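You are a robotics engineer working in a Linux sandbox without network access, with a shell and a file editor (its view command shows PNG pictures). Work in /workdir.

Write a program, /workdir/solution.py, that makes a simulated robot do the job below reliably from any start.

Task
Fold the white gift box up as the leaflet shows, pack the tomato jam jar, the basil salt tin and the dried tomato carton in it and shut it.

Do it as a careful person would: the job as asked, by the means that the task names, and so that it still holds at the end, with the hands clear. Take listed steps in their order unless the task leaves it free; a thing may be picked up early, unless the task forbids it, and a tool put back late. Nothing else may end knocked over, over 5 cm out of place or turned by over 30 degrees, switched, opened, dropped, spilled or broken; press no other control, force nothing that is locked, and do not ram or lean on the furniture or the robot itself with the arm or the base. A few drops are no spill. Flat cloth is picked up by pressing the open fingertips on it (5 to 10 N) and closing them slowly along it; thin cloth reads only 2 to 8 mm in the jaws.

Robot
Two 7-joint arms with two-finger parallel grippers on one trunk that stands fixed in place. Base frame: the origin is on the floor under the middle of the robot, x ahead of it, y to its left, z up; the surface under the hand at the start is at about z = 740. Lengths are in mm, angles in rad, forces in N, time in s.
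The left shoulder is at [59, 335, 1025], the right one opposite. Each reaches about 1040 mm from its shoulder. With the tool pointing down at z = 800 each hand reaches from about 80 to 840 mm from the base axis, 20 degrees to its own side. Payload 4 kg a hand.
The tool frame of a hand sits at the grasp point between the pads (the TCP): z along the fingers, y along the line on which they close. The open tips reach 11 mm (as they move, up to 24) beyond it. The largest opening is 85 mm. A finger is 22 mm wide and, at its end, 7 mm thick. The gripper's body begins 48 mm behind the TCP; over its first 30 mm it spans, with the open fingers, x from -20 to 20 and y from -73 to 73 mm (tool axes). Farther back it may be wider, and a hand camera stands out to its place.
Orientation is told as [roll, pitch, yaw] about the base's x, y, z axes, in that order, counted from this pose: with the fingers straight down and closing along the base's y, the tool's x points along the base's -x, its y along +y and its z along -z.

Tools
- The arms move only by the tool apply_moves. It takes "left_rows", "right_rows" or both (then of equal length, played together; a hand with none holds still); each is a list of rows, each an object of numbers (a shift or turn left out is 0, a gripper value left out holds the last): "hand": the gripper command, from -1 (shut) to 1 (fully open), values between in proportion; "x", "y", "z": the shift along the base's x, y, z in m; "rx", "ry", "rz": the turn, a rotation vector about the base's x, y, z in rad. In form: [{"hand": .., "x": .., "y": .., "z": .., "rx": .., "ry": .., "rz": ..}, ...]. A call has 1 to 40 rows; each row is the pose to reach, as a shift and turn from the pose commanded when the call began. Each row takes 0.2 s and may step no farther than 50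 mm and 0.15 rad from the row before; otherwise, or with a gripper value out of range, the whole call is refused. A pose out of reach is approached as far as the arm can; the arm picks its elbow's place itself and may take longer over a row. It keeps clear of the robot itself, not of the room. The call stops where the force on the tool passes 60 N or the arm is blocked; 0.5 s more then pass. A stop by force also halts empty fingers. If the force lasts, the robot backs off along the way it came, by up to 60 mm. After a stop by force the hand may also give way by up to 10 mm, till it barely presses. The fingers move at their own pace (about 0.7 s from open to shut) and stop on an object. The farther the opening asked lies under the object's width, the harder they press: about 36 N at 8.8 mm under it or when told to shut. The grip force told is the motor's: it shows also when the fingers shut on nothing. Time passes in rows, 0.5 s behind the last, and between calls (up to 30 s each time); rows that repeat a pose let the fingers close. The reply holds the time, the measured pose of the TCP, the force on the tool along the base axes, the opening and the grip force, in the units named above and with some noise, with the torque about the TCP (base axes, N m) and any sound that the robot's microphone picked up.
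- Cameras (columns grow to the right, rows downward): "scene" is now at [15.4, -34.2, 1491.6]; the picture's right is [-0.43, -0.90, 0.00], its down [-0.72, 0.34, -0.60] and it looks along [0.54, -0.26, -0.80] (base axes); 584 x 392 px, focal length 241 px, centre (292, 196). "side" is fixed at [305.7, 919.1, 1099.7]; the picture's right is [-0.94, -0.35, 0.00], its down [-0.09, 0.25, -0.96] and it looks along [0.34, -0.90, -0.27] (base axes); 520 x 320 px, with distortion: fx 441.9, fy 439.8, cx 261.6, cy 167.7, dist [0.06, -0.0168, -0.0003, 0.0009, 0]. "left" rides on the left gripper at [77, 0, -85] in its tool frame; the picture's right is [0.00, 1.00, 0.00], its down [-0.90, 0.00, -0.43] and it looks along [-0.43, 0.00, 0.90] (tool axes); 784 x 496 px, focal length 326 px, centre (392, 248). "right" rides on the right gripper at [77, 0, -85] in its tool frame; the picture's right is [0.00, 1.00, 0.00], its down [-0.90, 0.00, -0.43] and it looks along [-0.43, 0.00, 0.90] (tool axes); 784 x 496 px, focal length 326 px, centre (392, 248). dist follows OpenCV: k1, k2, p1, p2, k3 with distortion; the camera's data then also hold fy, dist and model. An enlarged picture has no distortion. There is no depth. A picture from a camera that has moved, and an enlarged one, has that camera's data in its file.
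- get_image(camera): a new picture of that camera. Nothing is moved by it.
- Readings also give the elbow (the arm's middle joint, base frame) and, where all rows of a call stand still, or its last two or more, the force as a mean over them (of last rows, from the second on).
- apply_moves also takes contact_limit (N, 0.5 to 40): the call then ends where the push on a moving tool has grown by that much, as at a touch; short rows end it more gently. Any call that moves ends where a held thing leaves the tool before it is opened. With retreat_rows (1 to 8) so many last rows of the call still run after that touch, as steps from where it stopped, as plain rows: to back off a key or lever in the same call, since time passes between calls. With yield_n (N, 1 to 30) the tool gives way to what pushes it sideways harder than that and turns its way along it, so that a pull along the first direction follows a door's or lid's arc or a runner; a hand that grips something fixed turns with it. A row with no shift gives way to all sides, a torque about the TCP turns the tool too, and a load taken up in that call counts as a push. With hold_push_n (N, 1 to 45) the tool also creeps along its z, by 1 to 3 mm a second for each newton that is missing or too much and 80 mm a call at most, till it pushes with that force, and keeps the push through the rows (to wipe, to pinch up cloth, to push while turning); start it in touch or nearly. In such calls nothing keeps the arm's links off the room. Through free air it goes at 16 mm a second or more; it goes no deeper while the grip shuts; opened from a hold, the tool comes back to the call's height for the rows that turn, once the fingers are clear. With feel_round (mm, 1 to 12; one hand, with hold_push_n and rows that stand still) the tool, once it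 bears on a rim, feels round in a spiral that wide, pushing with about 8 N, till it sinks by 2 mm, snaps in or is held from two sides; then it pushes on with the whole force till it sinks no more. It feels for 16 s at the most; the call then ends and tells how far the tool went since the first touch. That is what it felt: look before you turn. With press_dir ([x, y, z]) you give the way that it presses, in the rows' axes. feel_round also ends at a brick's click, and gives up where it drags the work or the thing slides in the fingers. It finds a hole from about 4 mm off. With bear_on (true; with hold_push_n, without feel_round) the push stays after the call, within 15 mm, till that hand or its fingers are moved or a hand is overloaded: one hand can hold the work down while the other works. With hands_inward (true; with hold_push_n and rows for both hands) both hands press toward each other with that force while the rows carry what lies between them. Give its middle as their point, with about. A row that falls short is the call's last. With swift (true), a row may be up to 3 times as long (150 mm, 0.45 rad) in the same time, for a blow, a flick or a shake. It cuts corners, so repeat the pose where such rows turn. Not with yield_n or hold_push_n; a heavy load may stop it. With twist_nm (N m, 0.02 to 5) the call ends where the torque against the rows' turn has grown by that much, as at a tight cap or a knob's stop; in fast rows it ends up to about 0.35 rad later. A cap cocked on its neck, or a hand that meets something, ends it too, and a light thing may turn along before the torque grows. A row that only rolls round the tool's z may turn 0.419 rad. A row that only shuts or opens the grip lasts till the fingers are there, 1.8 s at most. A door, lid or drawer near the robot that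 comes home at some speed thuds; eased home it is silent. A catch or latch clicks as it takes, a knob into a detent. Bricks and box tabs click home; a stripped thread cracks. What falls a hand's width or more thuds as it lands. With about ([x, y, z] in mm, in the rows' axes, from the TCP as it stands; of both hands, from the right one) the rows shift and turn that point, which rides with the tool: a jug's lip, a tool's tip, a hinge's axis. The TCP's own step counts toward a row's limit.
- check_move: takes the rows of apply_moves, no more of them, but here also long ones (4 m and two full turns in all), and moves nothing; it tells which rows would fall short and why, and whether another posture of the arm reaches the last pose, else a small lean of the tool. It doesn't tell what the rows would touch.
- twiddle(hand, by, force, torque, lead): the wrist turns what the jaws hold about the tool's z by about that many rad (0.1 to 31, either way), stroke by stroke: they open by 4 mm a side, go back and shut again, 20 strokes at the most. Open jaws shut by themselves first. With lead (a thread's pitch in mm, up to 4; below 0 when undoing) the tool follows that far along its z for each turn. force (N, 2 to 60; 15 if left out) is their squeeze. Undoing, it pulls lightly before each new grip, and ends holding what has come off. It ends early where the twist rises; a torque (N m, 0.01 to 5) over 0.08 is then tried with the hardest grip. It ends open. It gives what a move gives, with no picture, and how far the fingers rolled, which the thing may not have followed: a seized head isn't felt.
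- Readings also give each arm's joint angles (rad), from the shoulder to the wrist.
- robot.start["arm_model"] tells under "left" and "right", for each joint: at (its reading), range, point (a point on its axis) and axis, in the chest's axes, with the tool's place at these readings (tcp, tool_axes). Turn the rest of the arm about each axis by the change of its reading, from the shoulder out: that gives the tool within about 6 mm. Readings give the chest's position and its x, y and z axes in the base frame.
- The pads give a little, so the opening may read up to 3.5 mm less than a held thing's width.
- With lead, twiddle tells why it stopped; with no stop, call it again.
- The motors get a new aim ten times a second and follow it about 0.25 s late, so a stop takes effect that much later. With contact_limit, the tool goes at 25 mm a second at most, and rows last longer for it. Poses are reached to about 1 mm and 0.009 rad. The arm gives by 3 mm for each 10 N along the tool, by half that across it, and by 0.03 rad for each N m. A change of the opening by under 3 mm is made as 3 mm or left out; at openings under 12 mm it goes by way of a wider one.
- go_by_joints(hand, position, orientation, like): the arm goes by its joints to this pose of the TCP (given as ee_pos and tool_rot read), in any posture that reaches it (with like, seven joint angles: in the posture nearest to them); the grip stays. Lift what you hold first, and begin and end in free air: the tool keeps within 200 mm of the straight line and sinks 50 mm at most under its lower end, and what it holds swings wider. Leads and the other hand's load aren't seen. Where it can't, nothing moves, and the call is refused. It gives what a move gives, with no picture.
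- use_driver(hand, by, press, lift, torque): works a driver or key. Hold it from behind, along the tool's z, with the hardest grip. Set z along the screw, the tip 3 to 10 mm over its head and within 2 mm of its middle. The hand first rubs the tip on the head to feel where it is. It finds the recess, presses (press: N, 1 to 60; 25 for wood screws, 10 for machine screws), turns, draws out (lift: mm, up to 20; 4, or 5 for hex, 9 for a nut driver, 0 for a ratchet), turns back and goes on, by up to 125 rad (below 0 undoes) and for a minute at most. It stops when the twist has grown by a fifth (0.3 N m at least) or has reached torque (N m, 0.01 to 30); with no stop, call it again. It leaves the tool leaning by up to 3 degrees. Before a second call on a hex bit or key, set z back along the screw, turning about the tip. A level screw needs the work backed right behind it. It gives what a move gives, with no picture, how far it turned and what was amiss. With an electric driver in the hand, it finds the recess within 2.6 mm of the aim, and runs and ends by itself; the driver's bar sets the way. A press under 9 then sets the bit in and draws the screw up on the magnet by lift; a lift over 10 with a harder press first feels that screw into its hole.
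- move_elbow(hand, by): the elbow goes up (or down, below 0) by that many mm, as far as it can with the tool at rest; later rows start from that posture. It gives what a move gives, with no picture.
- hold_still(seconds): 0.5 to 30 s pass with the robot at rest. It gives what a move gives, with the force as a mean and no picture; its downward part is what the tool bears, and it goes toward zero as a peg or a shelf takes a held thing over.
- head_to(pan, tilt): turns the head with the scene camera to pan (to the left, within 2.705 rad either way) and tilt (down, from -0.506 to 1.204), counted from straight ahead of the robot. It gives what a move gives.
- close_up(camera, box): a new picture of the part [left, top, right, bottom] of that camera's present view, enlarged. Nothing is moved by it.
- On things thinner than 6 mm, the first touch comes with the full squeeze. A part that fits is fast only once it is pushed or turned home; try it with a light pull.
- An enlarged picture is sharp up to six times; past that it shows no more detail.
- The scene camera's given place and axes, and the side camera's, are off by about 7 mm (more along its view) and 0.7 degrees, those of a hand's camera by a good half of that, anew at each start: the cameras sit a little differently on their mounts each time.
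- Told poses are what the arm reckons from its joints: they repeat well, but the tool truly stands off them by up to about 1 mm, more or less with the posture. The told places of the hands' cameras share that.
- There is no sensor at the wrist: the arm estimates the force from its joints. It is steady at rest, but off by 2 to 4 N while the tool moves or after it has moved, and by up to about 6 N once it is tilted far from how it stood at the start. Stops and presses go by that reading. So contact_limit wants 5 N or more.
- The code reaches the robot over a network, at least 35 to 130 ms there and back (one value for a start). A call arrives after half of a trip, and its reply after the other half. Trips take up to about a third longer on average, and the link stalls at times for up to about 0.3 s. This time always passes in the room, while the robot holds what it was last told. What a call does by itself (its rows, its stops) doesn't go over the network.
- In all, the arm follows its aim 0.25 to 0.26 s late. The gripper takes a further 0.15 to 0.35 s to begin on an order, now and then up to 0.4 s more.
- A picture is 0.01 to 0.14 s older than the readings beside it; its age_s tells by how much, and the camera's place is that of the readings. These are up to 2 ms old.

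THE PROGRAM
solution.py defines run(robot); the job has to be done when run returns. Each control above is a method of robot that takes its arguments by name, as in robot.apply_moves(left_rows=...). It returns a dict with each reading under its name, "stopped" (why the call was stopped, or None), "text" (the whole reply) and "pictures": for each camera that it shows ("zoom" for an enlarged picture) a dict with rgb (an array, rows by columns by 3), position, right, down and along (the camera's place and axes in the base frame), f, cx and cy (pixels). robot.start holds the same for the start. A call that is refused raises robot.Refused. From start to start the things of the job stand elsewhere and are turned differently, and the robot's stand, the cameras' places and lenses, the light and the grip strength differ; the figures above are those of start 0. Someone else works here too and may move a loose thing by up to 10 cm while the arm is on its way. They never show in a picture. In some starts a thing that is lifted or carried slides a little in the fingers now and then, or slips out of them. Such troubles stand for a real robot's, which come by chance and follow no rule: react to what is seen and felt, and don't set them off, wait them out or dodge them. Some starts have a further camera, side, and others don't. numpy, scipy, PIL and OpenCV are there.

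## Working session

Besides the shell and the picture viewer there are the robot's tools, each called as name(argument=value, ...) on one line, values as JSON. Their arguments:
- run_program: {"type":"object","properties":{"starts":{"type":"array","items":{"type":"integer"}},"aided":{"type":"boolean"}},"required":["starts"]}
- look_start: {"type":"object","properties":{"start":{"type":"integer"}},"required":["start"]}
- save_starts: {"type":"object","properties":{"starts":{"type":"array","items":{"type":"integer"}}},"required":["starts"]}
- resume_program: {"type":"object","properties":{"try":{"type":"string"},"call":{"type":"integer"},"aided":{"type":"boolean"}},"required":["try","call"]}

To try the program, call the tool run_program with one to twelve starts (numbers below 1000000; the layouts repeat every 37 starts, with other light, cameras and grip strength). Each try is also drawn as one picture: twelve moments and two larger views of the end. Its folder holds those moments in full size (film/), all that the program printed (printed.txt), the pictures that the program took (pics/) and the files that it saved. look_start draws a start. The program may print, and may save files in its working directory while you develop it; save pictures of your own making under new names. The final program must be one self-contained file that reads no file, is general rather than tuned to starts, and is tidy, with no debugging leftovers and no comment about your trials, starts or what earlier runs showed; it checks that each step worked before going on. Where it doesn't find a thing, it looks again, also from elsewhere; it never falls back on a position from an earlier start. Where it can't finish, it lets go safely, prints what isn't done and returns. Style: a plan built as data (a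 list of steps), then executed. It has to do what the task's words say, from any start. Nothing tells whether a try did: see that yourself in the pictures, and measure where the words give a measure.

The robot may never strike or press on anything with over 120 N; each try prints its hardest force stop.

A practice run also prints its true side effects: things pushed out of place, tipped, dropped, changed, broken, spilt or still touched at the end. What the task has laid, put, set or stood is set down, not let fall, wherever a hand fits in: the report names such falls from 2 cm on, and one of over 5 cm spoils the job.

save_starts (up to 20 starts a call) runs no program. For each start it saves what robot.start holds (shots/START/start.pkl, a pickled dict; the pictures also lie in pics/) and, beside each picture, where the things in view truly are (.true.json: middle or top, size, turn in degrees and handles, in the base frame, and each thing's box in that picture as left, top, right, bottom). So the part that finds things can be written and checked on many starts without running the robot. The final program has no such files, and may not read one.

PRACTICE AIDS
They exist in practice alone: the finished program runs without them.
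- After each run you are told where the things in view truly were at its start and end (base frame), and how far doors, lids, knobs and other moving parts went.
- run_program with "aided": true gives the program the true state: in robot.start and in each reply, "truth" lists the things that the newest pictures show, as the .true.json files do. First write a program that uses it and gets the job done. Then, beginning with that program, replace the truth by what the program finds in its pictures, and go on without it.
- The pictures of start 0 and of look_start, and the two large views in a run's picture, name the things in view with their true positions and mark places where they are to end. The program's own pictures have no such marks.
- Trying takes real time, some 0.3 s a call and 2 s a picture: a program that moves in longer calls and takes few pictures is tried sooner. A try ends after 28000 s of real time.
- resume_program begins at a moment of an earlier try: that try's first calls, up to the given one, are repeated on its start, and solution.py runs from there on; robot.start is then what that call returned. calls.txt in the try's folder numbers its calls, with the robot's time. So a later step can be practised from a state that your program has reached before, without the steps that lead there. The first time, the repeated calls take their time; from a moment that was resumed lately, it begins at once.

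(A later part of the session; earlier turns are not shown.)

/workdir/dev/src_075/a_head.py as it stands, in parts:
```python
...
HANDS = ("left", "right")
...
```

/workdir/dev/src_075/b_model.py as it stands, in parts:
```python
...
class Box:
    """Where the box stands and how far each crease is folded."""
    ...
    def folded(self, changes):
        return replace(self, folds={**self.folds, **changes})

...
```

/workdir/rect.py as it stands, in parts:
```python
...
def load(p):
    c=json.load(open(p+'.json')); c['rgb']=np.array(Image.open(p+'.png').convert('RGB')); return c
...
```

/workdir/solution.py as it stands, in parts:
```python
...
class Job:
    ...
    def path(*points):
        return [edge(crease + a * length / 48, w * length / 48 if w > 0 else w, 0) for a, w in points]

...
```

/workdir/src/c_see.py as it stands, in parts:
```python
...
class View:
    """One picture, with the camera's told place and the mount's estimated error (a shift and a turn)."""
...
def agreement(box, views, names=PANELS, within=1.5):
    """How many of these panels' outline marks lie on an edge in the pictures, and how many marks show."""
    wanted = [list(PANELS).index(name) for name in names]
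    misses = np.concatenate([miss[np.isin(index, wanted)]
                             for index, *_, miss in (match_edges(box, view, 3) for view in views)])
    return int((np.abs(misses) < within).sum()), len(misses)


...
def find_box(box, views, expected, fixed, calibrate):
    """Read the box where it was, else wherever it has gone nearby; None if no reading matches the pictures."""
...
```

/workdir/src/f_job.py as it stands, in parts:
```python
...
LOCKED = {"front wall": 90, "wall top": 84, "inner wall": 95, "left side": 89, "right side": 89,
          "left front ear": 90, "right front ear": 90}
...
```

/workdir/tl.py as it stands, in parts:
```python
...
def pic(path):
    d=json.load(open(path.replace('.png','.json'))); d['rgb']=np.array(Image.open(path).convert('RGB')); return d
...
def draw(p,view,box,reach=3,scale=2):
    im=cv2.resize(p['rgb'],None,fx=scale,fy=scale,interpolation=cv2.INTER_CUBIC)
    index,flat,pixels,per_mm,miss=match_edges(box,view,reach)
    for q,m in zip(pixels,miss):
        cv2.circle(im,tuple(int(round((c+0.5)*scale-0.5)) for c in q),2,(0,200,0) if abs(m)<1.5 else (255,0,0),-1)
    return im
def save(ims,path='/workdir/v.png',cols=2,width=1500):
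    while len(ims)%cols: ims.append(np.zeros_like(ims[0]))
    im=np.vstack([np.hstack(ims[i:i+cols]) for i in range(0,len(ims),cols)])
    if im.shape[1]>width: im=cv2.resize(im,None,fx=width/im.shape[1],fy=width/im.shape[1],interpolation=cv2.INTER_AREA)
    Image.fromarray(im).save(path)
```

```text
truly, at the end (base frame, mm): white gift box middle [549.0, 168.0, 741.0], turned 90.0 degrees; tomato jam jar middle [564.0, 203.0, 762.0], turned 36.0 degrees; white gift box inside top [548.0, 168.0, 743.0], turned 90.0 degrees; basil salt tin middle [565.0, 131.0, 756.0], turned 3.0 degrees; dried tomato carton middle [502.0, 167.0, 756.0], turned 91.0 degrees; white gift box right lid wing middle [545.0, 249.0, 770.0], turned to 93.2 degrees (shut 90.0, open 0.0); white gift box left lid wing middle [545.0, 87.0, 770.0], turned to 92.7 degrees (shut 90.0, open 0.0); white gift box right side middle [549.0, 255.0, 766.0], turned to 89.3 degrees (shut 90.0, open 0.0); white gift box left side middle [550.0, 81.0, 766.0], turned to 89.4 degrees (shut 90.0, open 0.0); white gift box lid middle [542.0, 168.0, 789.0], turned to 92.9 degrees (shut 90.0, open 0.0); white gift box right back ear middle [471.0, 227.0, 766.0], turned to 90.4 degrees (shut 90.0, open 0.0); white gift box left back ear middle [471.0, 108.0, 766.0], turned to 90.3 degrees (shut 90.0, open 0.0); white gift box right front ear middle [627.0, 226.0, 766.0], turned to 89.6 degrees (shut 90.0, open 0.0); white gift box wall top middle [628.0, 168.0, 790.0], turned to 81.6 degrees (shut 90.0, open 0.0); white gift box left front ear middle [628.0, 111.0, 766.0], turned to 89.6 degrees (shut 90.0, open 0.0); white gift box lid flap middle [620.0, 168.0, 769.0], turned to 86.8 degrees (shut 90.0, open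 0.0)
truly, parts that move: white gift box right back ear turns from 90 (shut) to 0 (open) degrees: 0 at the start, -76.2 to 172 on the way, 90.4 at the end; white gift box right side turns from 90 (shut) to 0 (open) degrees: 0 at the start, 0 to 160.8 on the way, 89.3 at the end; white gift box back wall turns from 90 (shut) to 0 (open) degrees: -0 at the start, -1.3 to 90.5 on the way, 87.5 at the end; white gift box right lid wing turns from 90 (shut) to 0 (open) degrees: 0 at the start, 0 to 172 on the way, 93.2 at the end; white gift box right front ear turns from 90 (shut) to 0 (open) degrees: -0 at the start, -76.2 to 168.2 on the way, 89.6 at the end; white gift box lid turns from 90 (shut) to 0 (open) degrees: 0 at the start, -1.1 to 92.9 on the way, 92.9 at the end; white gift box front wall turns from 90 (shut) to 0 (open) degrees: -0 at the start, -0.1 to 90.5 on the way, 89.5 at the end; white gift box wall top turns from 90 (shut) to 0 (open) degrees: -0 at the start, -0 to 84.5 on the way, 81.6 at the end
fold the back wall: stopped in row 16 (right hand): the held thing left the tool; the commanded pose is now the measured one
The box is folded, packed and shut.

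start 5006: the program ran to its end; ended at 746 s after 387 calls; force stops 0; side effects: none; picture: runs/078_start5006/film.png
truly, at the start (base frame, mm): white gift box middle [623.0, 115.0, 741.0], turned 74.0 degrees; tomato jam jar middle [666.0, -299.0, 759.0], turned -117.0 degrees; white gift box inside top [622.0, 116.0, 743.0], turned 74.0 degrees; basil salt tin middle [623.0, -148.0, 753.0], turned -24.0 degrees; dried tomato carton middle [761.0, -235.0, 753.0], turned 29.0 degrees; white gift box back wall middle [522.0, 144.0, 741.0], turned to -0.0 degrees (shut 90.0, open 0.0); white gift box lid middle [425.0, 172.0, 741.0], turned to 0.0 degrees (shut 90.0, open 0.0); white gift box right back ear middle [553.0, 250.0, 741.0], turned to 0.0 degrees (shut 90.0, open 0.0); white gift box left back ear middle [492.0, 38.0, 741.0], turned to 0.0 degrees (shut 90.0, open 0.0); white gift box right lid wing middle [450.0, 270.0, 741.0], turned to 0.0 degrees (shut 90.0, open 0.0); white gift box left lid wing middle [394.0, 77.0, 741.0], turned to 0.0 degrees (shut 90.0, open 0.0); white gift box right side middle [654.0, 221.0, 741.0], turned to 0.0 degrees (shut 90.0, open 0.0); white gift box left side middle [593.0, 9.0, 741.0], turned to 0.0 degrees (shut 90.0, open 0.0); white gift box lid flap middle [333.0, 199.0, 741.0], turned to 0.0 degrees (shut 90.0, open 0.0); white gift box front wall middle [725.0, 86.0, 741.0], turned to -0.0 degrees (shut 90.0, open 0.0); white gift box wall top middle [751.0, 78.0, 741.0], turned to -0.0 degrees (shut 90.0, open 0.0)
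truly, at the end (base frame, mm): white gift box middle [550.0, 170.0, 741.0], turned 90.0 degrees; tomato jam jar middle [565.0, 208.0, 762.0], turned -10.0 degrees; white gift box inside top [548.0, 170.0, 743.0], turned 90.0 degrees; basil salt tin middle [565.0, 136.0, 756.0], turned 28.0 degrees; dried tomato carton middle [502.0, 172.0, 756.0], turned 90.0 degrees; white gift box right lid wing middle [546.0, 251.0, 770.0], turned to 93.1 degrees (shut 90.0, open 0.0); white gift box left lid wing middle [546.0, 89.0, 770.0], turned to 92.8 degrees (shut 90.0, open 0.0); white gift box right side middle [550.0, 257.0, 766.0], turned to 89.3 degrees (shut 90.0, open 0.0); white gift box left side middle [550.0, 84.0, 766.0], turned to 89.4 degrees (shut 90.0, open 0.0); white gift box lid middle [543.0, 170.0, 788.0], turned to 93.2 degrees (shut 90.0, open 0.0); white gift box left back ear middle [472.0, 110.0, 766.0], turned to 89.4 degrees (shut 90.0, open 0.0); white gift box right back ear middle [471.0, 230.0, 766.0], turned to 89.8 degrees (shut 90.0, open 0.0); white gift box right front ear middle [628.0, 228.0, 766.0], turned to 89.6 degrees (shut 90.0, open 0.0); white gift box wall top middle [628.0, 171.0, 790.0], turned to 83.2 degrees (shut 90.0, open 0.0); white gift box left front ear middle [629.0, 113.0, 766.0], turned to 89.6 degrees (shut 90.0, open 0.0); white gift box lid flap middle [620.0, 171.0, 768.0], turned to 86.5 degrees (shut 90.0, open 0.0)
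truly, parts that move: white gift box back wall turns from 90 (shut) to 0 (open) degrees: -0 at the start, -1.2 to 90.5 on the way, 87.6 at the end; white gift box lid turns from 90 (shut) to 0 (open) degrees: 0 at the start, -1 to 93.2 on the way, 93.2 at the end; white gift box right back ear turns from 90 (shut) to 0 (open) degrees: 0 at the start, -76.1 to 172 on the way, 89.8 at the end; white gift box left back ear turns from 90 (shut) to 0 (open) degrees: 0 at the start, -68.3 to 172 on the way, 89.4 at the end; white gift box right lid wing turns from 90 (shut) to 0 (open) degrees: 0 at the start, 0 to 172 on the way, 93.1 at the end; white gift box left lid wing turns from 90 (shut) to 0 (open) degrees: 0 at the start, 0 to 172 on the way, 92.8 at the end; white gift box right side turns from 90 (shut) to 0 (open) degrees: 0 at the start, 0 to 160.8 on the way, 89.3 at the end; white gift box left side turns from 90 (shut) to 0 (open) degrees: 0 at the start, 0 to 159 on the way, 89.4 at the end
The box is folded, packed and shut.

start 5007: the program ran to its end; ended at 878 s after 459 calls; force stops 0; side effects: none; picture: runs/078_start5007/film.png
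truly, at the start (base frame, mm): white gift box middle [604.0, 82.0, 741.0], turned -32.0 degrees; tomato jam jar middle [503.0, -193.0, 759.0], turned -153.0 degrees; white gift box inside top [605.0, 83.0, 743.0], turned -32.0 degrees; basil salt tin middle [747.0, -98.0, 753.0], turned -23.0 degrees; dried tomato carton middle [637.0, -209.0, 753.0], turned -169.0 degrees; white gift box left front ear middle [453.0, 50.0, 741.0], turned to -0.0 degrees (shut 90.0, open 0.0); white gift box inner wall middle [519.0, -54.0, 741.0], turned to 0.0 degrees (shut 90.0, open 0.0); white gift box left side middle [511.0, 141.0, 741.0], turned to 0.0 degrees (shut 90.0, open 0.0); white gift box wall top middle [533.0, -31.0, 741.0], turned to -0.0 degrees (shut 90.0, open 0.0); white gift box front wall middle [548.0, -8.0, 741.0], turned to -0.0 degrees (shut 90.0, open 0.0); white gift box right front ear middle [640.0, -68.0, 741.0], turned to -0.0 degrees (shut 90.0, open 0.0); white gift box left back ear middle [567.0, 230.0, 741.0], turned to 0.0 degrees (shut 90.0, open 0.0); white gift box back wall middle [661.0, 171.0, 741.0], turned to -0.0 degrees (shut 90.0, open 0.0); white gift box right side middle [698.0, 23.0, 741.0], turned to 0.0 degrees (shut 90.0, open 0.0); white gift box left lid wing middle [631.0, 313.0, 741.0], turned to 0.0 degrees (shut 90.0, open 0.0); white gift box right back ear middle [754.0, 112.0, 741.0], turned to 0.0 degrees (shut 90.0, open 0.0)
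truly, at the end (base frame, mm): white gift box middle [551.0, 171.0, 741.0], turned 90.0 degrees; tomato jam jar middle [567.0, 208.0, 762.0], turned -101.0 degrees; white gift box inside top [550.0, 171.0, 743.0], turned 90.0 degrees; basil salt tin middle [566.0, 137.0, 756.0], turned 28.0 degrees; dried tomato carton middle [503.0, 174.0, 756.0], turned -90.0 degrees; white gift box right lid wing middle [548.0, 252.0, 770.0], turned to 92.4 degrees (shut 90.0, open 0.0); white gift box left lid wing middle [548.0, 89.0, 770.0], turned to 92.5 degrees (shut 90.0, open 0.0); white gift box right side middle [551.0, 257.0, 766.0], turned to 89.3 degrees (shut 90.0, open 0.0); white gift box left side middle [551.0, 84.0, 766.0], turned to 89.8 degrees (shut 90.0, open 0.0); white gift box lid middle [545.0, 171.0, 788.0], turned to 92.2 degrees (shut 90.0, open 0.0); white gift box left back ear middle [473.0, 111.0, 766.0], turned to 90.4 degrees (shut 90.0, open 0.0); white gift box right back ear middle [473.0, 230.0, 766.0], turned to 89.5 degrees (shut 90.0, open 0.0); white gift box right front ear middle [630.0, 228.0, 766.0], turned to 89.6 degrees (shut 90.0, open 0.0); white gift box left front ear middle [630.0, 113.0, 766.0], turned to 89.6 degrees (shut 90.0, open 0.0); white gift box wall top middle [630.0, 170.0, 790.0], turned to 82.1 degrees (shut 90.0, open 0.0); white gift box lid flap middle [622.0, 170.0, 768.0], turned to 87.7 degrees (shut 90.0, open 0.0)
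truly, parts that move: white gift box left front ear turns from 90 (shut) to 0 (open) degrees: -0 at the start, -71.4 to 168.5 on the way, 89.6 at the end; white gift box inner wall turns from 90 (shut) to 0 (open) degrees: 0 at the start, 0 to 115.8 on the way, 97 at the end; white gift box left side turns from 90 (shut) to 0 (open) degrees: 0 at the start, 0 to 159.7 on the way, 89.8 at the end; white gift box wall top turns from 90 (shut) to 0 (open) degrees: -0 at the start, -0 to 84.3 on the way, 82.1 at the end; white gift box front wall turns from 90 (shut) to 0 (open) degrees: -0 at the start, -0 to 90.5 on the way, 89.5 at the end; white gift box right front ear turns from 90 (shut) to 0 (open) degrees: -0 at the start, -76.6 to 165.9 on the way, 89.6 at the end; white gift box left back ear turns from 90 (shut) to 0 (open) degrees: 0 at the start, -71.4 to 172 on the way, 90.4 at the end; white gift box back wall turns from 90 (shut) to 0 (open) degrees: -0 at the start, -1.2 to 90.5 on the way, 88.7 at the end
crease the flap: the fingertip isn't on the panel's edge
pack the dried tomato carton: stopped in row 10 (right hand): the force on the tool changed by as much as was asked; the commanded pose now lies on the row's line, as far along as the tool got
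The box is folded, packed and shut.

start 5008: the program ran to its end; ended at 761 s after 408 calls; force stops 0; side effects: none; picture: runs/078_start5008/film.png
truly, at the start (base frame, mm): white gift box middle [600.0, 50.0, 741.0], turned 31.0 degrees; tomato jam jar middle [572.0, -159.0, 759.0], turned 79.0 degrees; white gift box inside top [599.0, 51.0, 743.0], turned 31.0 degrees; basil salt tin middle [730.0, -282.0, 753.0], turned 122.0 degrees; dried tomato carton middle [782.0, -169.0, 753.0], turned 60.0 degrees; white gift box left back ear middle [451.0, 83.0, 741.0], turned to 0.0 degrees (shut 90.0, open 0.0); white gift box left side middle [505.0, -7.0, 741.0], turned to 0.0 degrees (shut 90.0, open 0.0); white gift box back wall middle [546.0, 141.0, 741.0], turned to -0.0 degrees (shut 90.0, open 0.0); white gift box left lid wing middle [406.0, 178.0, 741.0], turned to 0.0 degrees (shut 90.0, open 0.0); white gift box lid middle [494.0, 227.0, 741.0], turned to 0.0 degrees (shut 90.0, open 0.0); white gift box left front ear middle [560.0, -99.0, 741.0], turned to -0.0 degrees (shut 90.0, open 0.0); white gift box right back ear middle [641.0, 197.0, 741.0], turned to 0.0 degrees (shut 90.0, open 0.0); white gift box front wall middle [654.0, -41.0, 741.0], turned to -0.0 degrees (shut 90.0, open 0.0); white gift box lid flap middle [445.0, 309.0, 741.0], turned to 0.0 degrees (shut 90.0, open 0.0); white gift box right lid wing middle [579.0, 281.0, 741.0], turned to 0.0 degrees (shut 90.0, open 0.0); white gift box right side middle [695.0, 107.0, 741.0], turned to 0.0 degrees (shut 90.0, open 0.0)
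truly, at the end (base frame, mm): white gift box middle [549.0, 170.0, 741.0], turned 90.0 degrees; tomato jam jar middle [566.0, 205.0, 762.0], turned 130.0 degrees; white gift box inside top [548.0, 170.0, 743.0], turned 90.0 degrees; basil salt tin middle [566.0, 133.0, 756.0], turned -132.0 degrees; dried tomato carton middle [503.0, 169.0, 756.0], turned 90.0 degrees; white gift box left lid wing middle [546.0, 89.0, 770.0], turned to 92.6 degrees (shut 90.0, open 0.0); white gift box right lid wing middle [545.0, 251.0, 770.0], turned to 92.4 degrees (shut 90.0, open 0.0); white gift box left side middle [550.0, 83.0, 766.0], turned to 89.8 degrees (shut 90.0, open 0.0); white gift box right side middle [549.0, 257.0, 766.0], turned to 89.3 degrees (shut 90.0, open 0.0); white gift box lid middle [543.0, 170.0, 788.0], turned to 93.2 degrees (shut 90.0, open 0.0); white gift box left back ear middle [472.0, 110.0, 766.0], turned to 90.3 degrees (shut 90.0, open 0.0); white gift box right back ear middle [470.0, 229.0, 766.0], turned to 89.4 degrees (shut 90.0, open 0.0); white gift box right front ear middle [627.0, 228.0, 766.0], turned to 89.6 degrees (shut 90.0, open 0.0); white gift box left front ear middle [628.0, 113.0, 766.0], turned to 89.6 degrees (shut 90.0, open 0.0); white gift box wall top middle [628.0, 170.0, 790.0], turned to 81.0 degrees (shut 90.0, open 0.0); white gift box lid flap middle [620.0, 170.0, 767.0], turned to 86.6 degrees (shut 90.0, open 0.0)
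truly, parts that move: white gift box left back ear turns from 90 (shut) to 0 (open) degrees: 0 at the start, -73 to 172 on the way, 90.3 at the end; white gift box left side turns from 90 (shut) to 0 (open) degrees: 0 at the start, 0 to 160.1 on the way, 89.8 at the end; white gift box back wall turns from 90 (shut) to 0 (open) degrees: -0 at the start, -1.2 to 90.5 on the way, 87.7 at the end; white gift box left lid wing turns from 90 (shut) to 0 (open) degrees: 0 at the start, 0 to 172 on the way, 92.6 at the end; white gift box lid turns from 90 (shut) to 0 (open) degrees: 0 at the start, -1.1 to 93.2 on the way, 93.2 at the end; white gift box left front ear turns from 90 (shut) to 0 (open) degrees: -0 at the start, -73.1 to 167.1 on the way, 89.6 at the end; white gift box right back ear turns from 90 (shut) to 0 (open) degrees: 0 at the start, -75.4 to 172 on the way, 89.4 at the end; white gift box front wall turns from 90 (shut) to 0 (open) degrees: -0 at the start, -0.1 to 90.5 on the way, 89.5 at the end
The box is folded, packed and shut.

start 5009: the program ran to its end; ended at 754 s after 407 calls; force stops 0; side effects: none; picture: runs/078_start5009/film.png
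truly, at the start (base frame, mm): white gift box middle [479.0, 29.0, 741.0], turned 6.0 degrees; tomato jam jar middle [734.0, -291.0, 759.0], turned 102.0 degrees; white gift box inside top [478.0, 30.0, 743.0], turned 6.0 degrees; basil salt tin middle [699.0, -193.0, 753.0], turned -33.0 degrees; dried tomato carton middle [560.0, -248.0, 753.0], turned 10.0 degrees; white gift box right back ear middle [578.0, 144.0, 741.0], turned to 0.0 degrees (shut 90.0, open 0.0); white gift box back wall middle [468.0, 134.0, 741.0], turned to -0.0 degrees (shut 90.0, open 0.0); white gift box right lid wing middle [558.0, 247.0, 741.0], turned to 0.0 degrees (shut 90.0, open 0.0); white gift box lid middle [459.0, 234.0, 741.0], turned to 0.0 degrees (shut 90.0, open 0.0); white gift box right side middle [589.0, 40.0, 741.0], turned to 0.0 degrees (shut 90.0, open 0.0); white gift box left back ear middle [358.0, 123.0, 741.0], turned to 0.0 degrees (shut 90.0, open 0.0); white gift box left lid wing middle [358.0, 227.0, 741.0], turned to 0.0 degrees (shut 90.0, open 0.0); white gift box left side middle [368.0, 18.0, 741.0], turned to 0.0 degrees (shut 90.0, open 0.0); white gift box lid flap middle [449.0, 330.0, 741.0], turned to 0.0 degrees (shut 90.0, open 0.0); white gift box front wall middle [489.0, -77.0, 741.0], turned to -0.0 degrees (shut 90.0, open 0.0); white gift box right front ear middle [599.0, -67.0, 741.0], turned to -0.0 degrees (shut 90.0, open 0.0)
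truly, at the end (base frame, mm): white gift box middle [550.0, 170.0, 741.0], turned 90.0 degrees; tomato jam jar middle [566.0, 208.0, 762.0], turned -151.0 degrees; white gift box inside top [548.0, 170.0, 743.0], turned 90.0 degrees; basil salt tin middle [566.0, 137.0, 756.0], turned 25.0 degrees; dried tomato carton middle [503.0, 174.0, 756.0], turned 90.0 degrees; white gift box left lid wing middle [546.0, 89.0, 770.0], turned to 92.8 degrees (shut 90.0, open 0.0); white gift box right lid wing middle [545.0, 252.0, 770.0], turned to 92.3 degrees (shut 90.0, open 0.0); white gift box left side middle [550.0, 84.0, 766.0], turned to 89.8 degrees (shut 90.0, open 0.0); white gift box right side middle [550.0, 257.0, 766.0], turned to 89.3 degrees (shut 90.0, open 0.0); white gift box lid middle [543.0, 170.0, 789.0], turned to 93.2 degrees (shut 90.0, open 0.0); white gift box left back ear middle [471.0, 111.0, 766.0], turned to 89.4 degrees (shut 90.0, open 0.0); white gift box right back ear middle [471.0, 230.0, 766.0], turned to 89.5 degrees (shut 90.0, open 0.0); white gift box right front ear middle [628.0, 228.0, 766.0], turned to 89.6 degrees (shut 90.0, open 0.0); white gift box left front ear middle [628.0, 113.0, 766.0], turned to 89.6 degrees (shut 90.0, open 0.0); white gift box wall top middle [628.0, 171.0, 790.0], turned to 84.7 degrees (shut 90.0, open 0.0); white gift box lid flap middle [620.0, 171.0, 768.0], turned to 86.5 degrees (shut 90.0, open 0.0)
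truly, parts that move: white gift box right back ear turns from 90 (shut) to 0 (open) degrees: 0 at the start, -76.3 to 172 on the way, 89.5 at the end; white gift box back wall turns from 90 (shut) to 0 (open) degrees: -0 at the start, -2.5 to 90.5 on the way, 87.4 at the end; white gift box right lid wing turns from 90 (shut) to 0 (open) degrees: 0 at the start, 0 to 172 on the way, 92.3 at the end; white gift box lid turns from 90 (shut) to 0 (open) degrees: 0 at the start, -1.3 to 93.2 on the way, 93.2 at the end; white gift box right side turns from 90 (shut) to 0 (open) degrees: 0 at the start, 0 to 160.8 on the way, 89.3 at the end; white gift box left back ear turns from 90 (shut) to 0 (open) degrees: 0 at the start, -72.9 to 172 on the way, 89.4 at the end; white gift box left lid wing turns from 90 (shut) to 0 (open) degrees: 0 at the start, 0 to 172 on the way, 92.8 at the end; white gift box left side turns from 90 (shut) to 0 (open) degrees: 0 at the start, 0 to 160.1 on the way, 89.8 at the end
The box is folded, packed and shut.
```

```bash
cd /workdir; cp solution.py dev/solution_078.py; rm -rf dev/src_078; cp -r src dev/src_078
python3 - <<'E'
import glob,cv2,numpy as np,os
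from PIL import Image
ims=[]
for s in range(5000,5010):
    P=sorted(glob.glob(f'/workdir/runs/078_start{s}/pics/*_right.png'),key=lambda p:int(os.path.basename(p).split('_')[0]))
    for p in P[-2:]:
        im=np.array(Image.open(p).convert('RGB'))[40:340,130:654].copy()
        cv2.putText(im,str(s),(5,22),0,0.8,(255,0,0),2); ims.append(cv2.resize(im,None,fx=.74,fy=.74,interpolation=cv2.INTER_AREA))
Image.fromarray(np.vstack([np.hstack(ims[i:i+4]) for i in range(0,20,4)])).save('/workdir/sheet078.png')
E
grep -n -i -E "hardest|dent|crush" runs/078_start500*/printed.txt | head; head -c 600 runs/078_start5007/calls.txt; grep -n -E "get_image" runs/078_start5007/calls.txt | tail -42 | cut -c1-60 | tr '\n' ';'; ls runs/078_start5007/pics/*.png | sed 's/.*\///' | tail -40 | tr '\n' ' '
```

```text
1 0.1 s get_image
2 0.2 s get_image
3 0.4 s get_image
4 9.2 s go_by_joints
5 18.0 s go_by_joints
6 19.1 s head_to
7 19.2 s get_image
8 26.3 s apply_moves
9 28.5 s apply_moves
10 30.0 s apply_moves
11 31.6 s apply_moves
12 33.1 s apply_moves
13 33.3 s get_image
14 33.4 s get_image
15 38.2 s apply_moves
16 39.8 s apply_moves
17 45.4 s apply_moves
18 46.4 s apply_moves
19 49.6 s apply_moves
20 49.7 s get_image
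21 49.8 s get_image
22 54.3 s apply_moves
23 55.9 s apply_moves
24 59.9 s apply_moves
25 60.9 s apply_moves
26 64.1 s apply_moves
27 64.2 s get_image
28 64.3 s get_image
29 68.9 s apply_mov130:130 245.4 s get_image;131:131 245.6 s get_image;142:142 283.2 s get_image;143:143 283.3 s get_image;166:166 342.8 s get_image;167:167 342.9 s get_image;174:174 359.9 s get_image;175:175 360.1 s get_image;181:181 377.5 s get_image;182:182 377.6 s get_image;192:192 399.9 s get_image;193:193 400.0 s get_image;208:208 451.4 s get_image;209:209 451.6 s get_image;235:235 492.3 s get_image;236:236 492.4 s get_image;262:262 531.7 s get_image;263:263 531.8 s get_image;292:292 583.9 s get_image;293:293 584.1 s get_image;307:307 620.1 s get_image;308:308 620.3 s get_image;318:318 640.7 s get_image;319:319 640.8 s get_image;326:326 651.0 s get_image;345:345 678.8 s get_image;347:347 686.6 s get_image;348:348 686.7 s get_image;355:355 697.2 s get_image;373:373 723.5 s get_image;375:375 730.7 s get_image;376:376 730.8 s get_image;383:383 741.4 s get_image;395:395 759.8 s get_image;396:396 759.9 s get_image;403:403 770.3 s get_image;406:406 773.0 s get_image;426:426 803.7 s get_image;428:428 811.3 s get_image;429:429 811.4 s get_image;458:458 878.2 s get_image;459:459 878.3 s get_image;172_left.png 173_right.png 199_left.png 200_right.png 208_left.png 209_right.png 216_left.png 217_right.png 228_left.png 229_right.png 246_left.png 247_right.png 275_left.png 276_right.png 303_left.png 304_right.png 335_left.png 336_right.png 351_left.png 352_right.png 363_left.png 364_right.png 371_right.png 391_right.png 393_left.png 394_right.png 401_right.png 420_right.png 422_left.png 423_right.png 430_right.png 443_left.png 444_right.png 451_right.png 454_right.png 475_right.png 477_left.png 478_right.png 509_left.png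 510_right.png 
```

View /workdir/sheet078.png

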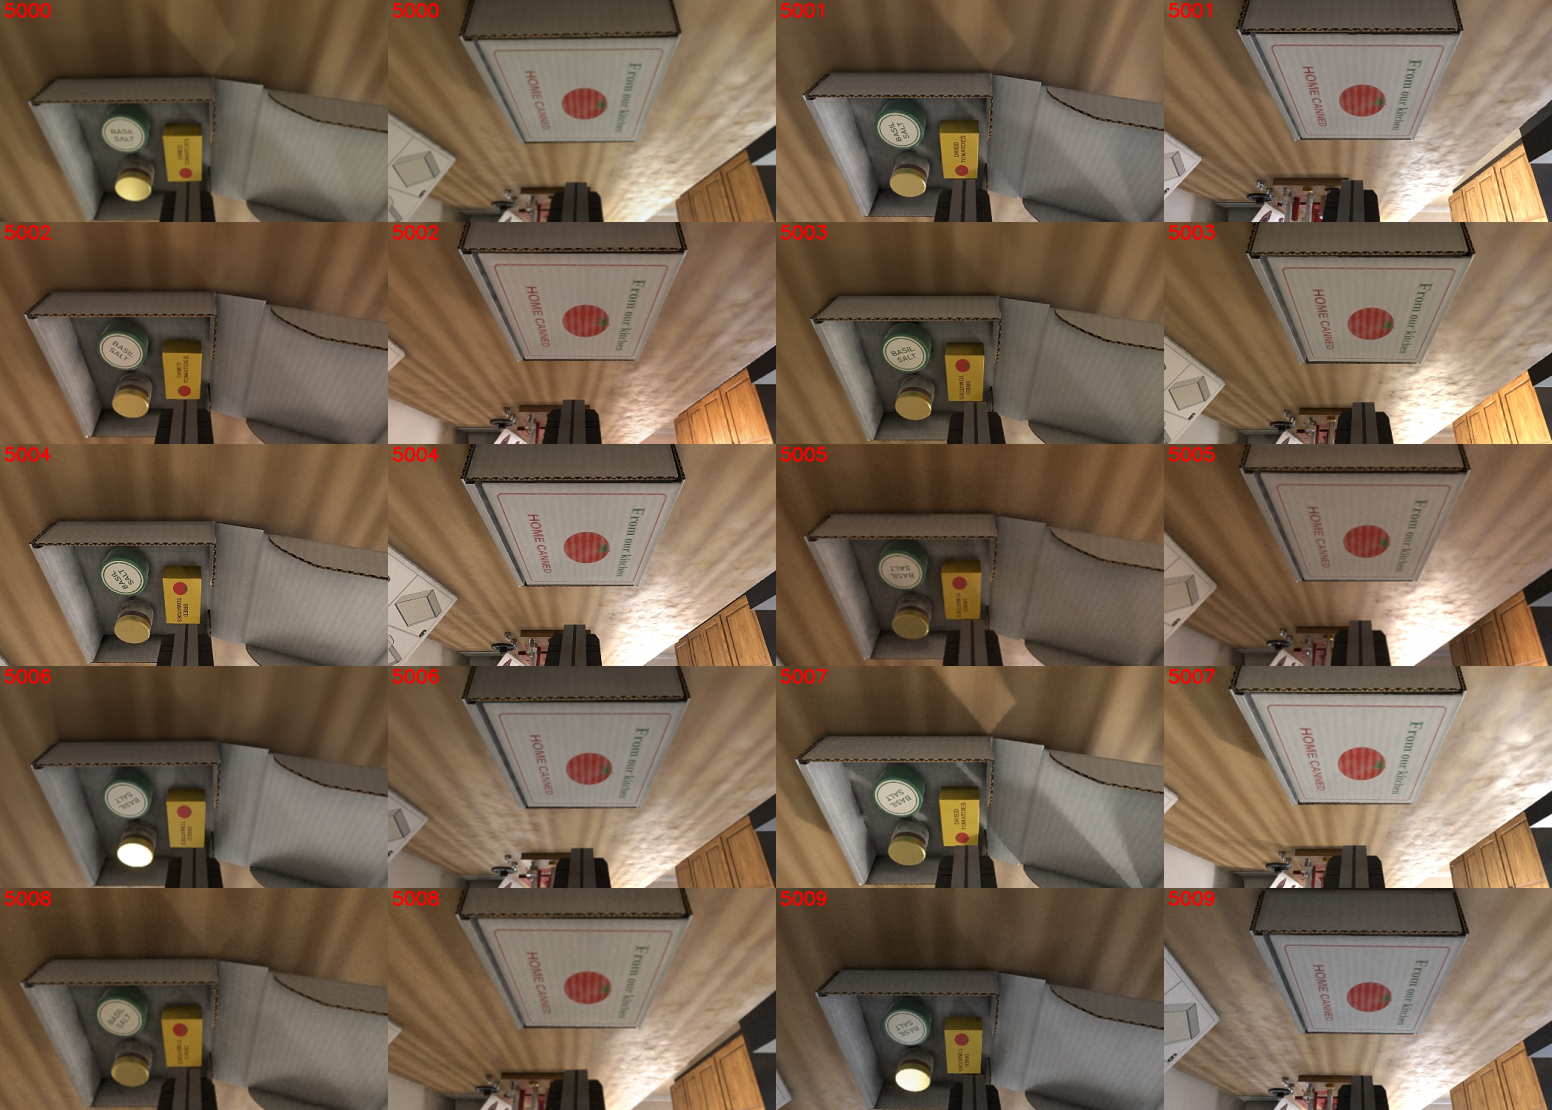

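```bash
cd /workdir; python3 - <<'E'
import glob,cv2,numpy as np,os
from PIL import Image
D='/workdir/runs/078_start5007/pics/'
ims=[]
for n in ('335_left','336_right','351_left','352_right','430_right','451_right'):
    im=np.array(Image.open(D+n+'.png').convert('RGB'))[:380].copy(); cv2.putText(im,n,(5,22),0,0.8,(255,0,0),2); ims.append(im)
Image.fromarray(np.vstack([np.hstack(ims[i:i+2]) for i in range(0,6,2)])).save('/workdir/v.png')
E
sed -n '262,320p' runs/078_start5007/calls.txt | awk '{printf "%s:%s ",$1,$2}'; cat runs/078_start5007/printed.txt
```

```text
262:531.7 263:531.8 264:541.4 265:543.6 266:545.4 267:546.8 268:548.2 269:549.8 270:551.6 271:552.8 272:553.6 273:554.6 274:555.4 275:556.2 276:557.0 277:557.8 278:558.6 279:559.5 280:560.2 281:561.0 282:561.9 283:562.7 284:563.6 285:564.4 286:566.8 287:567.9 288:569.9 289:573.1 290:581.8 291:583.8 292:583.9 293:584.1 294:593.3 295:595.3 296:597.1 297:598.6 298:600.0 299:601.6 300:603.4 301:605.2 302:606.6 303:607.6 304:609.6 305:618.2 306:620.0 307:620.1 308:620.3 309:625.1 310:626.5 311:627.9 312:631.3 313:633.1 314:635.1 315:636.3 316:638.4 317:640.6 318:640.7 319:640.8 320:643.6 crease the flap: the fingertip isn't on the panel's edge
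pack the dried tomato carton: stopped in row 10 (right hand): the force on the tool changed by as much as was asked; the commanded pose now lies on the row's line, as far along as the tool got
The box is folded, packed and shut.
```

View /workdir/v.png

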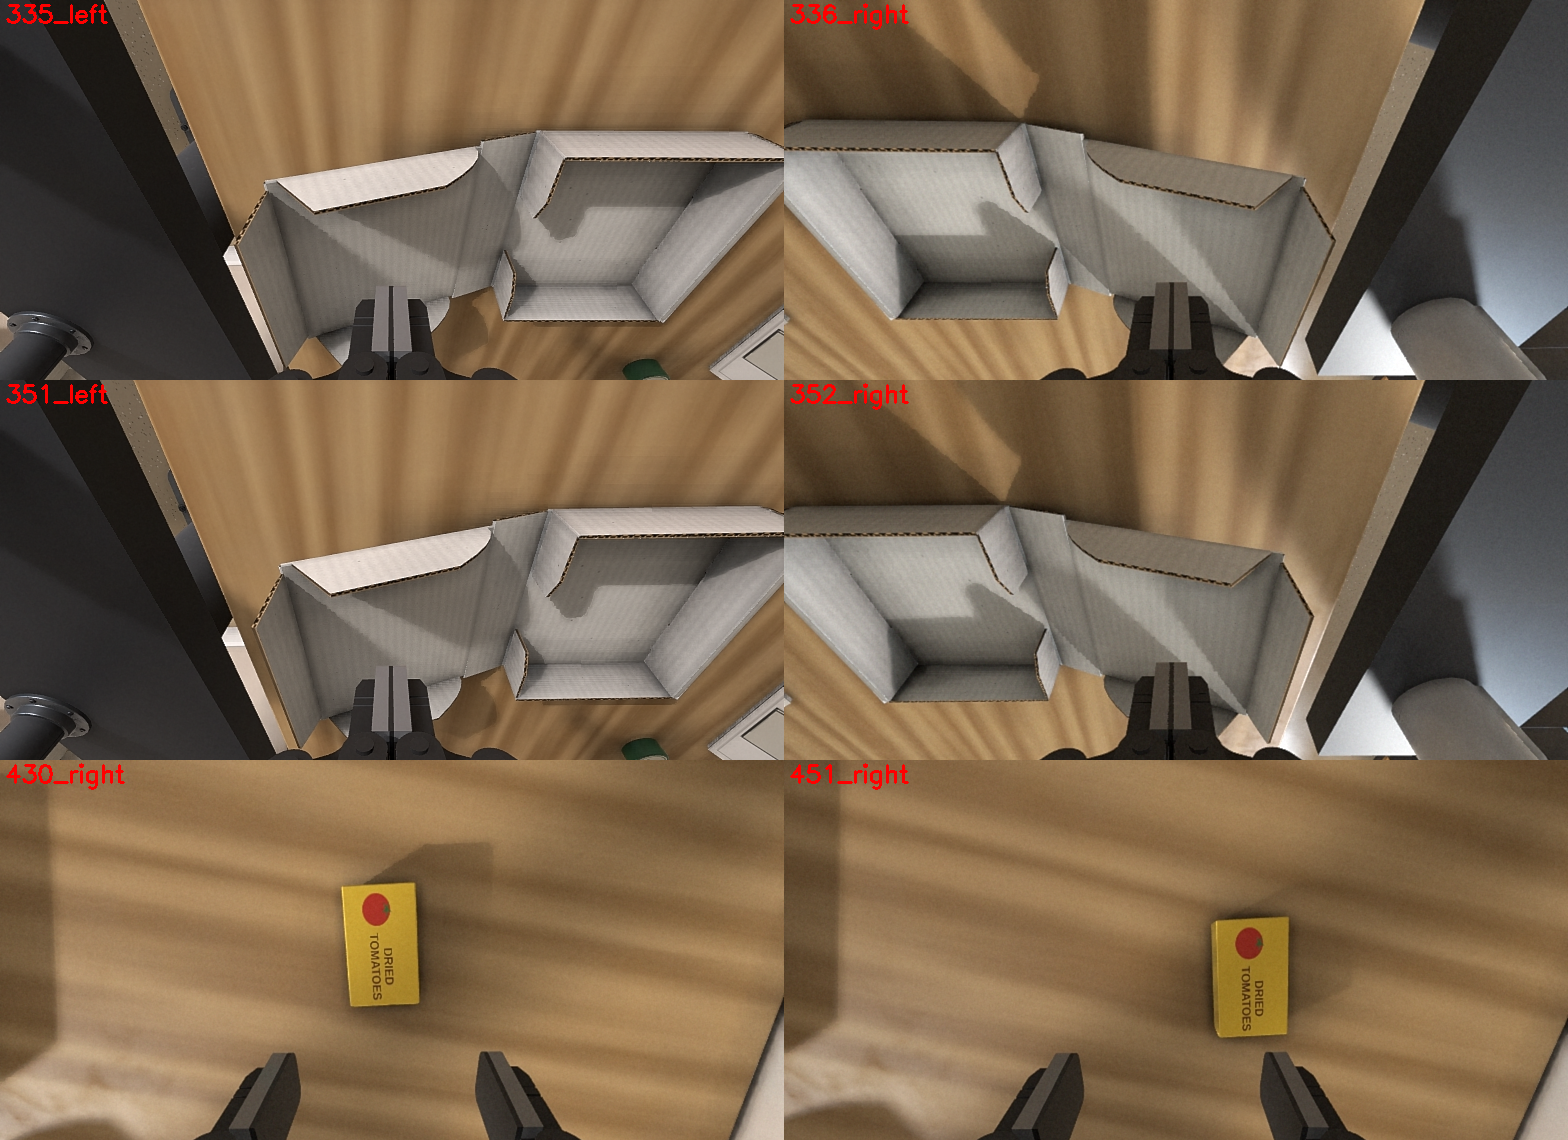

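```bash
cd /workdir; python3 - <<'E'
import glob,json,os,numpy as np
for p in sorted(glob.glob('runs/078_start5007/pics/*_left.json'),key=lambda p:int(os.path.basename(p).split('_')[0])):
    d=json.load(open(p)); print(os.path.basename(p)[:3],np.round(d['position']).astype(int).tolist(),np.round(d['right'],1).tolist(),end=' | ')
E
sed -i 's/if pos\[k\]\[0\]<400\]/if pos[k][0]<430 and k>c+10]/' t10.py
```

```text
000 [374, 91, 1130] [-0.0, 1.0, -0.0] | 001 [374, 91, 1130] [0.0, 1.0, -0.0] | 017 [601, 310, 975] [1.0, -0.0, -0.0] | 026 [535, 353, 975] [1.0, -0.0, -0.0] | 035 [496, 377, 976] [1.0, -0.0, -0.0] | 044 [470, 381, 975] [1.0, 0.0, -0.0] | 053 [451, 378, 975] [1.0, -0.0, -0.0] | 062 [431, 354, 976] [1.0, -0.0, 0.0] | 071 [430, 353, 976] [1.0, -0.0, -0.0] | 074 [446, 360, 990] [0.0, -1.0, 0.3] | 078 [458, 360, 990] [0.1, 1.0, -0.3] | 082 [430, 355, 976] [1.0, -0.0, -0.0] | 111 [432, 357, 976] [1.0, -0.0, -0.0] | 141 [433, 359, 975] [1.0, -0.0, -0.0] | 149 [434, 358, 976] [1.0, 0.0, -0.0] | 158 [434, 359, 976] [1.0, -0.0, -0.0] | 172 [435, 359, 976] [1.0, -0.0, -0.0] | 199 [431, 360, 976] [1.0, -0.0, -0.0] | 208 [435, 370, 976] [1.0, 0.0, -0.0] | 216 [437, 371, 975] [1.0, -0.0, -0.0] | 228 [516, 352, 976] [1.0, -0.0, -0.0] | 246 [516, 353, 975] [1.0, -0.0, -0.0] | 275 [513, 355, 975] [1.0, -0.0, -0.0] | 303 [513, 354, 975] [1.0, -0.0, -0.0] | 335 [381, 356, 991] [1.0, -0.0, -0.0] | 351 [381, 355, 990] [1.0, -0.0, 0.0] | 363 [494, 353, 975] [1.0, -0.0, -0.0] | 393 [493, 354, 975] [1.0, -0.0, -0.0] | 422 [493, 354, 975] [1.0, -0.0, -0.0] | 443 [492, 354, 975] [1.0, 0.0, -0.0] | 477 [492, 354, 975] [1.0, 0.0, -0.0] | 509 [548, 379, 944] [1.0, 0.0, -0.0] | 
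```

```bash
cd /workdir; sed -i 's/if pos\[k\]\[0\]<430 and k>c+10\]/if pos[k][2]>985]/; s/b=Box(pos\[k-4\]\[0\]+55,box.y,90)/b=Box(pos[k-4][0]+55,pos[k-4][1]-181,90)/' t10.py; python3 t10.py 2>&1 | tail -8;  python3 t11.py | sed 's/np.float64//g'
```

```text
runs/078_start5000 ((565.1), (171.5), (89.8), {'back wall': (20.0), 'lid': (-0.4), 'flap': 0.0})
     ((567.8), (171.3), (89.6), {'back wall': (21.9), 'lid': (-0.4), 'flap': (59.0)}) (37, 43) (387, 473)
runs/078_start5001 ((616.1), (171.9), (89.8), {'back wall': (20.2), 'lid': (-0.9), 'flap': 0.0})
     ((617.5), (170.5), (89.5), {'back wall': (22.4), 'lid': (-0.9), 'flap': (59.4)}) (30, 39) (395, 485)
runs/078_start5002 ((566.0), (170.8), (88.3), {'back wall': (21.5), 'lid': (-1.6), 'flap': 0.0})
     ((567.7), (169.4), (88.3), {'back wall': (23.1), 'lid': (-1.6), 'flap': (59.0)}) (37, 43) (428, 479)
runs/078_start5003 ((566.2), (170.1), (89.7), {'back wall': (19.4), 'lid': (-0.9), 'flap': 0.0})
     ((567.7), (170.1), (89.6), {'back wall': (21.3), 'lid': (-0.9), 'flap': (59.6)}) (38, 46) (453, 482)
runs/078_start5004 ((567.2), (170.8), (90.6), {'back wall': (22.4), 'lid': (-2.9), 'flap': 0.0})
     ((569.3), (171.6), (90.4), {'back wall': (24.1), 'lid': (-2.9), 'flap': (56.5)}) (26, 43) (411, 483)
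runs/078_start5005 ((566.2), (170.6), (90.7), {'back wall': (21.9), 'lid': (-2.7), 'flap': 0.0})
     ((568.0), (171.5), (90.6), {'back wall': (23.3), 'lid': (-2.7), 'flap': (41.6)}) (31, 48) (430, 487)
runs/078_start5006 ((564.6), (170.2), (88.7), {'back wall': (18.9), 'lid': (1.0), 'flap': 0.0})
     ((564.3), (169.6), (88.8), {'back wall': (21.0), 'lid': (1.0), 'flap': (59.0)}) (38, 43) (400, 469)
runs/078_start5007 ((566.7), (170.2), (89.3), {'back wall': (21.9), 'lid': (-2.7), 'flap': 0.0})
     ((568.7), (169.6), (89.2), {'back wall': (23.7), 'lid': (-2.7), 'flap': (43.0)}) (30, 48) (390, 476)
     ((579.8), (171.7), (90.2), {'back wall': (23.4), 'lid': (-2.7), 'flap': (61.4)}) (35, 39) (382, 479)
runs/078_start5008 ((616.9), (170.6), (90.4), {'back wall': (20.6), 'lid': (-2.0), 'flap': 0.0})
     ((618.9), (169.3), (90.0), {'back wall': (22.5), 'lid': (-2.0), 'flap': (59.6)}) (34, 39) (366, 467)
runs/078_start5009 ((567.1), (170.6), (89.4), {'back wall': (21.1), 'lid': (-1.7), 'flap': 0.0})
     ((568.6), (170.7), (89.5), {'back wall': (22.7), 'lid': (-1.7), 'flap': (42.3)}) (32, 48) (402, 483)
```

```bash
cd /workdir; cat > t12.py <<'E'
from tl import *
ims=[]
for D,b,mounts,pairs in pickle.load(open('/tmp/flap.pkl','rb')):
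    b=Box(*b); pr=pairs[0]
    ps=[pic(p) for p in pr]; vs=[View(h,p,mounts[h]) for h,p in zip(HANDS,ps)]
    n=find_box(b,vs,{'flap':50},LOCKED,False)
    print(D[-4:],round(n.folds['flap']),' '.join('%d:%d/%d'%(a,*agreement(n.folded({'flap':a}),vs,['flap'],2.0)) for a in range(32,72,4)))
    if D[-4:] in ('5007','5009'):
        for m in (n,n.folded({'flap':57})):
            ims+=[draw(ps[0],vs[0],m,scale=3)[480:1140,600:990],draw(ps[1],vs[1],m,scale=3)[480:1140,1380:1770]]
save(ims,cols=4,width=1560)
E
python3 t12.py
```

```text
5000 59 32:18/49 36:18/49 40:18/47 44:17/47 48:20/45 52:17/45 56:40/43 60:37/43 64:7/40 68:5/41
5001 59 32:0/47 36:0/45 40:3/45 44:4/43 48:9/43 52:14/41 56:27/41 60:33/39 64:6/39 68:4/37
5002 59 32:17/50 36:23/49 40:20/47 44:11/47 48:7/45 52:10/44 56:28/44 60:37/42 64:8/41 68:5/41
5003 60 32:3/53 36:20/52 40:30/51 44:30/50 48:9/48 52:13/48 56:30/46 60:42/46 64:7/43 68:3/44
5004 57 32:16/49 36:3/48 40:4/47 44:18/46 48:21/45 52:13/44 56:30/43 60:23/42 64:6/40 68:4/41
5005 42 32:3/52 36:21/50 40:35/50 44:34/48 48:8/47 52:11/46 56:29/46 60:39/44 64:19/42 68:3/42
5006 59 32:4/49 36:5/49 40:6/47 44:26/47 48:35/45 52:29/45 56:30/43 60:39/43 64:7/40 68:5/41
5007 43 32:0/50 36:11/50 40:31/48 44:32/48 48:18/46 52:5/45 56:15/44 60:39/44 64:34/41 68:6/42
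5008 60 32:1/48 36:3/46 40:4/45 44:4/44 48:8/43 52:8/42 56:23/41 60:36/39 64:16/39 68:5/38
5009 42 32:6/50 36:22/49 40:33/48 44:35/47 48:17/46 52:19/45 56:43/44 60:39/43 64:6/40 68:5/42
```

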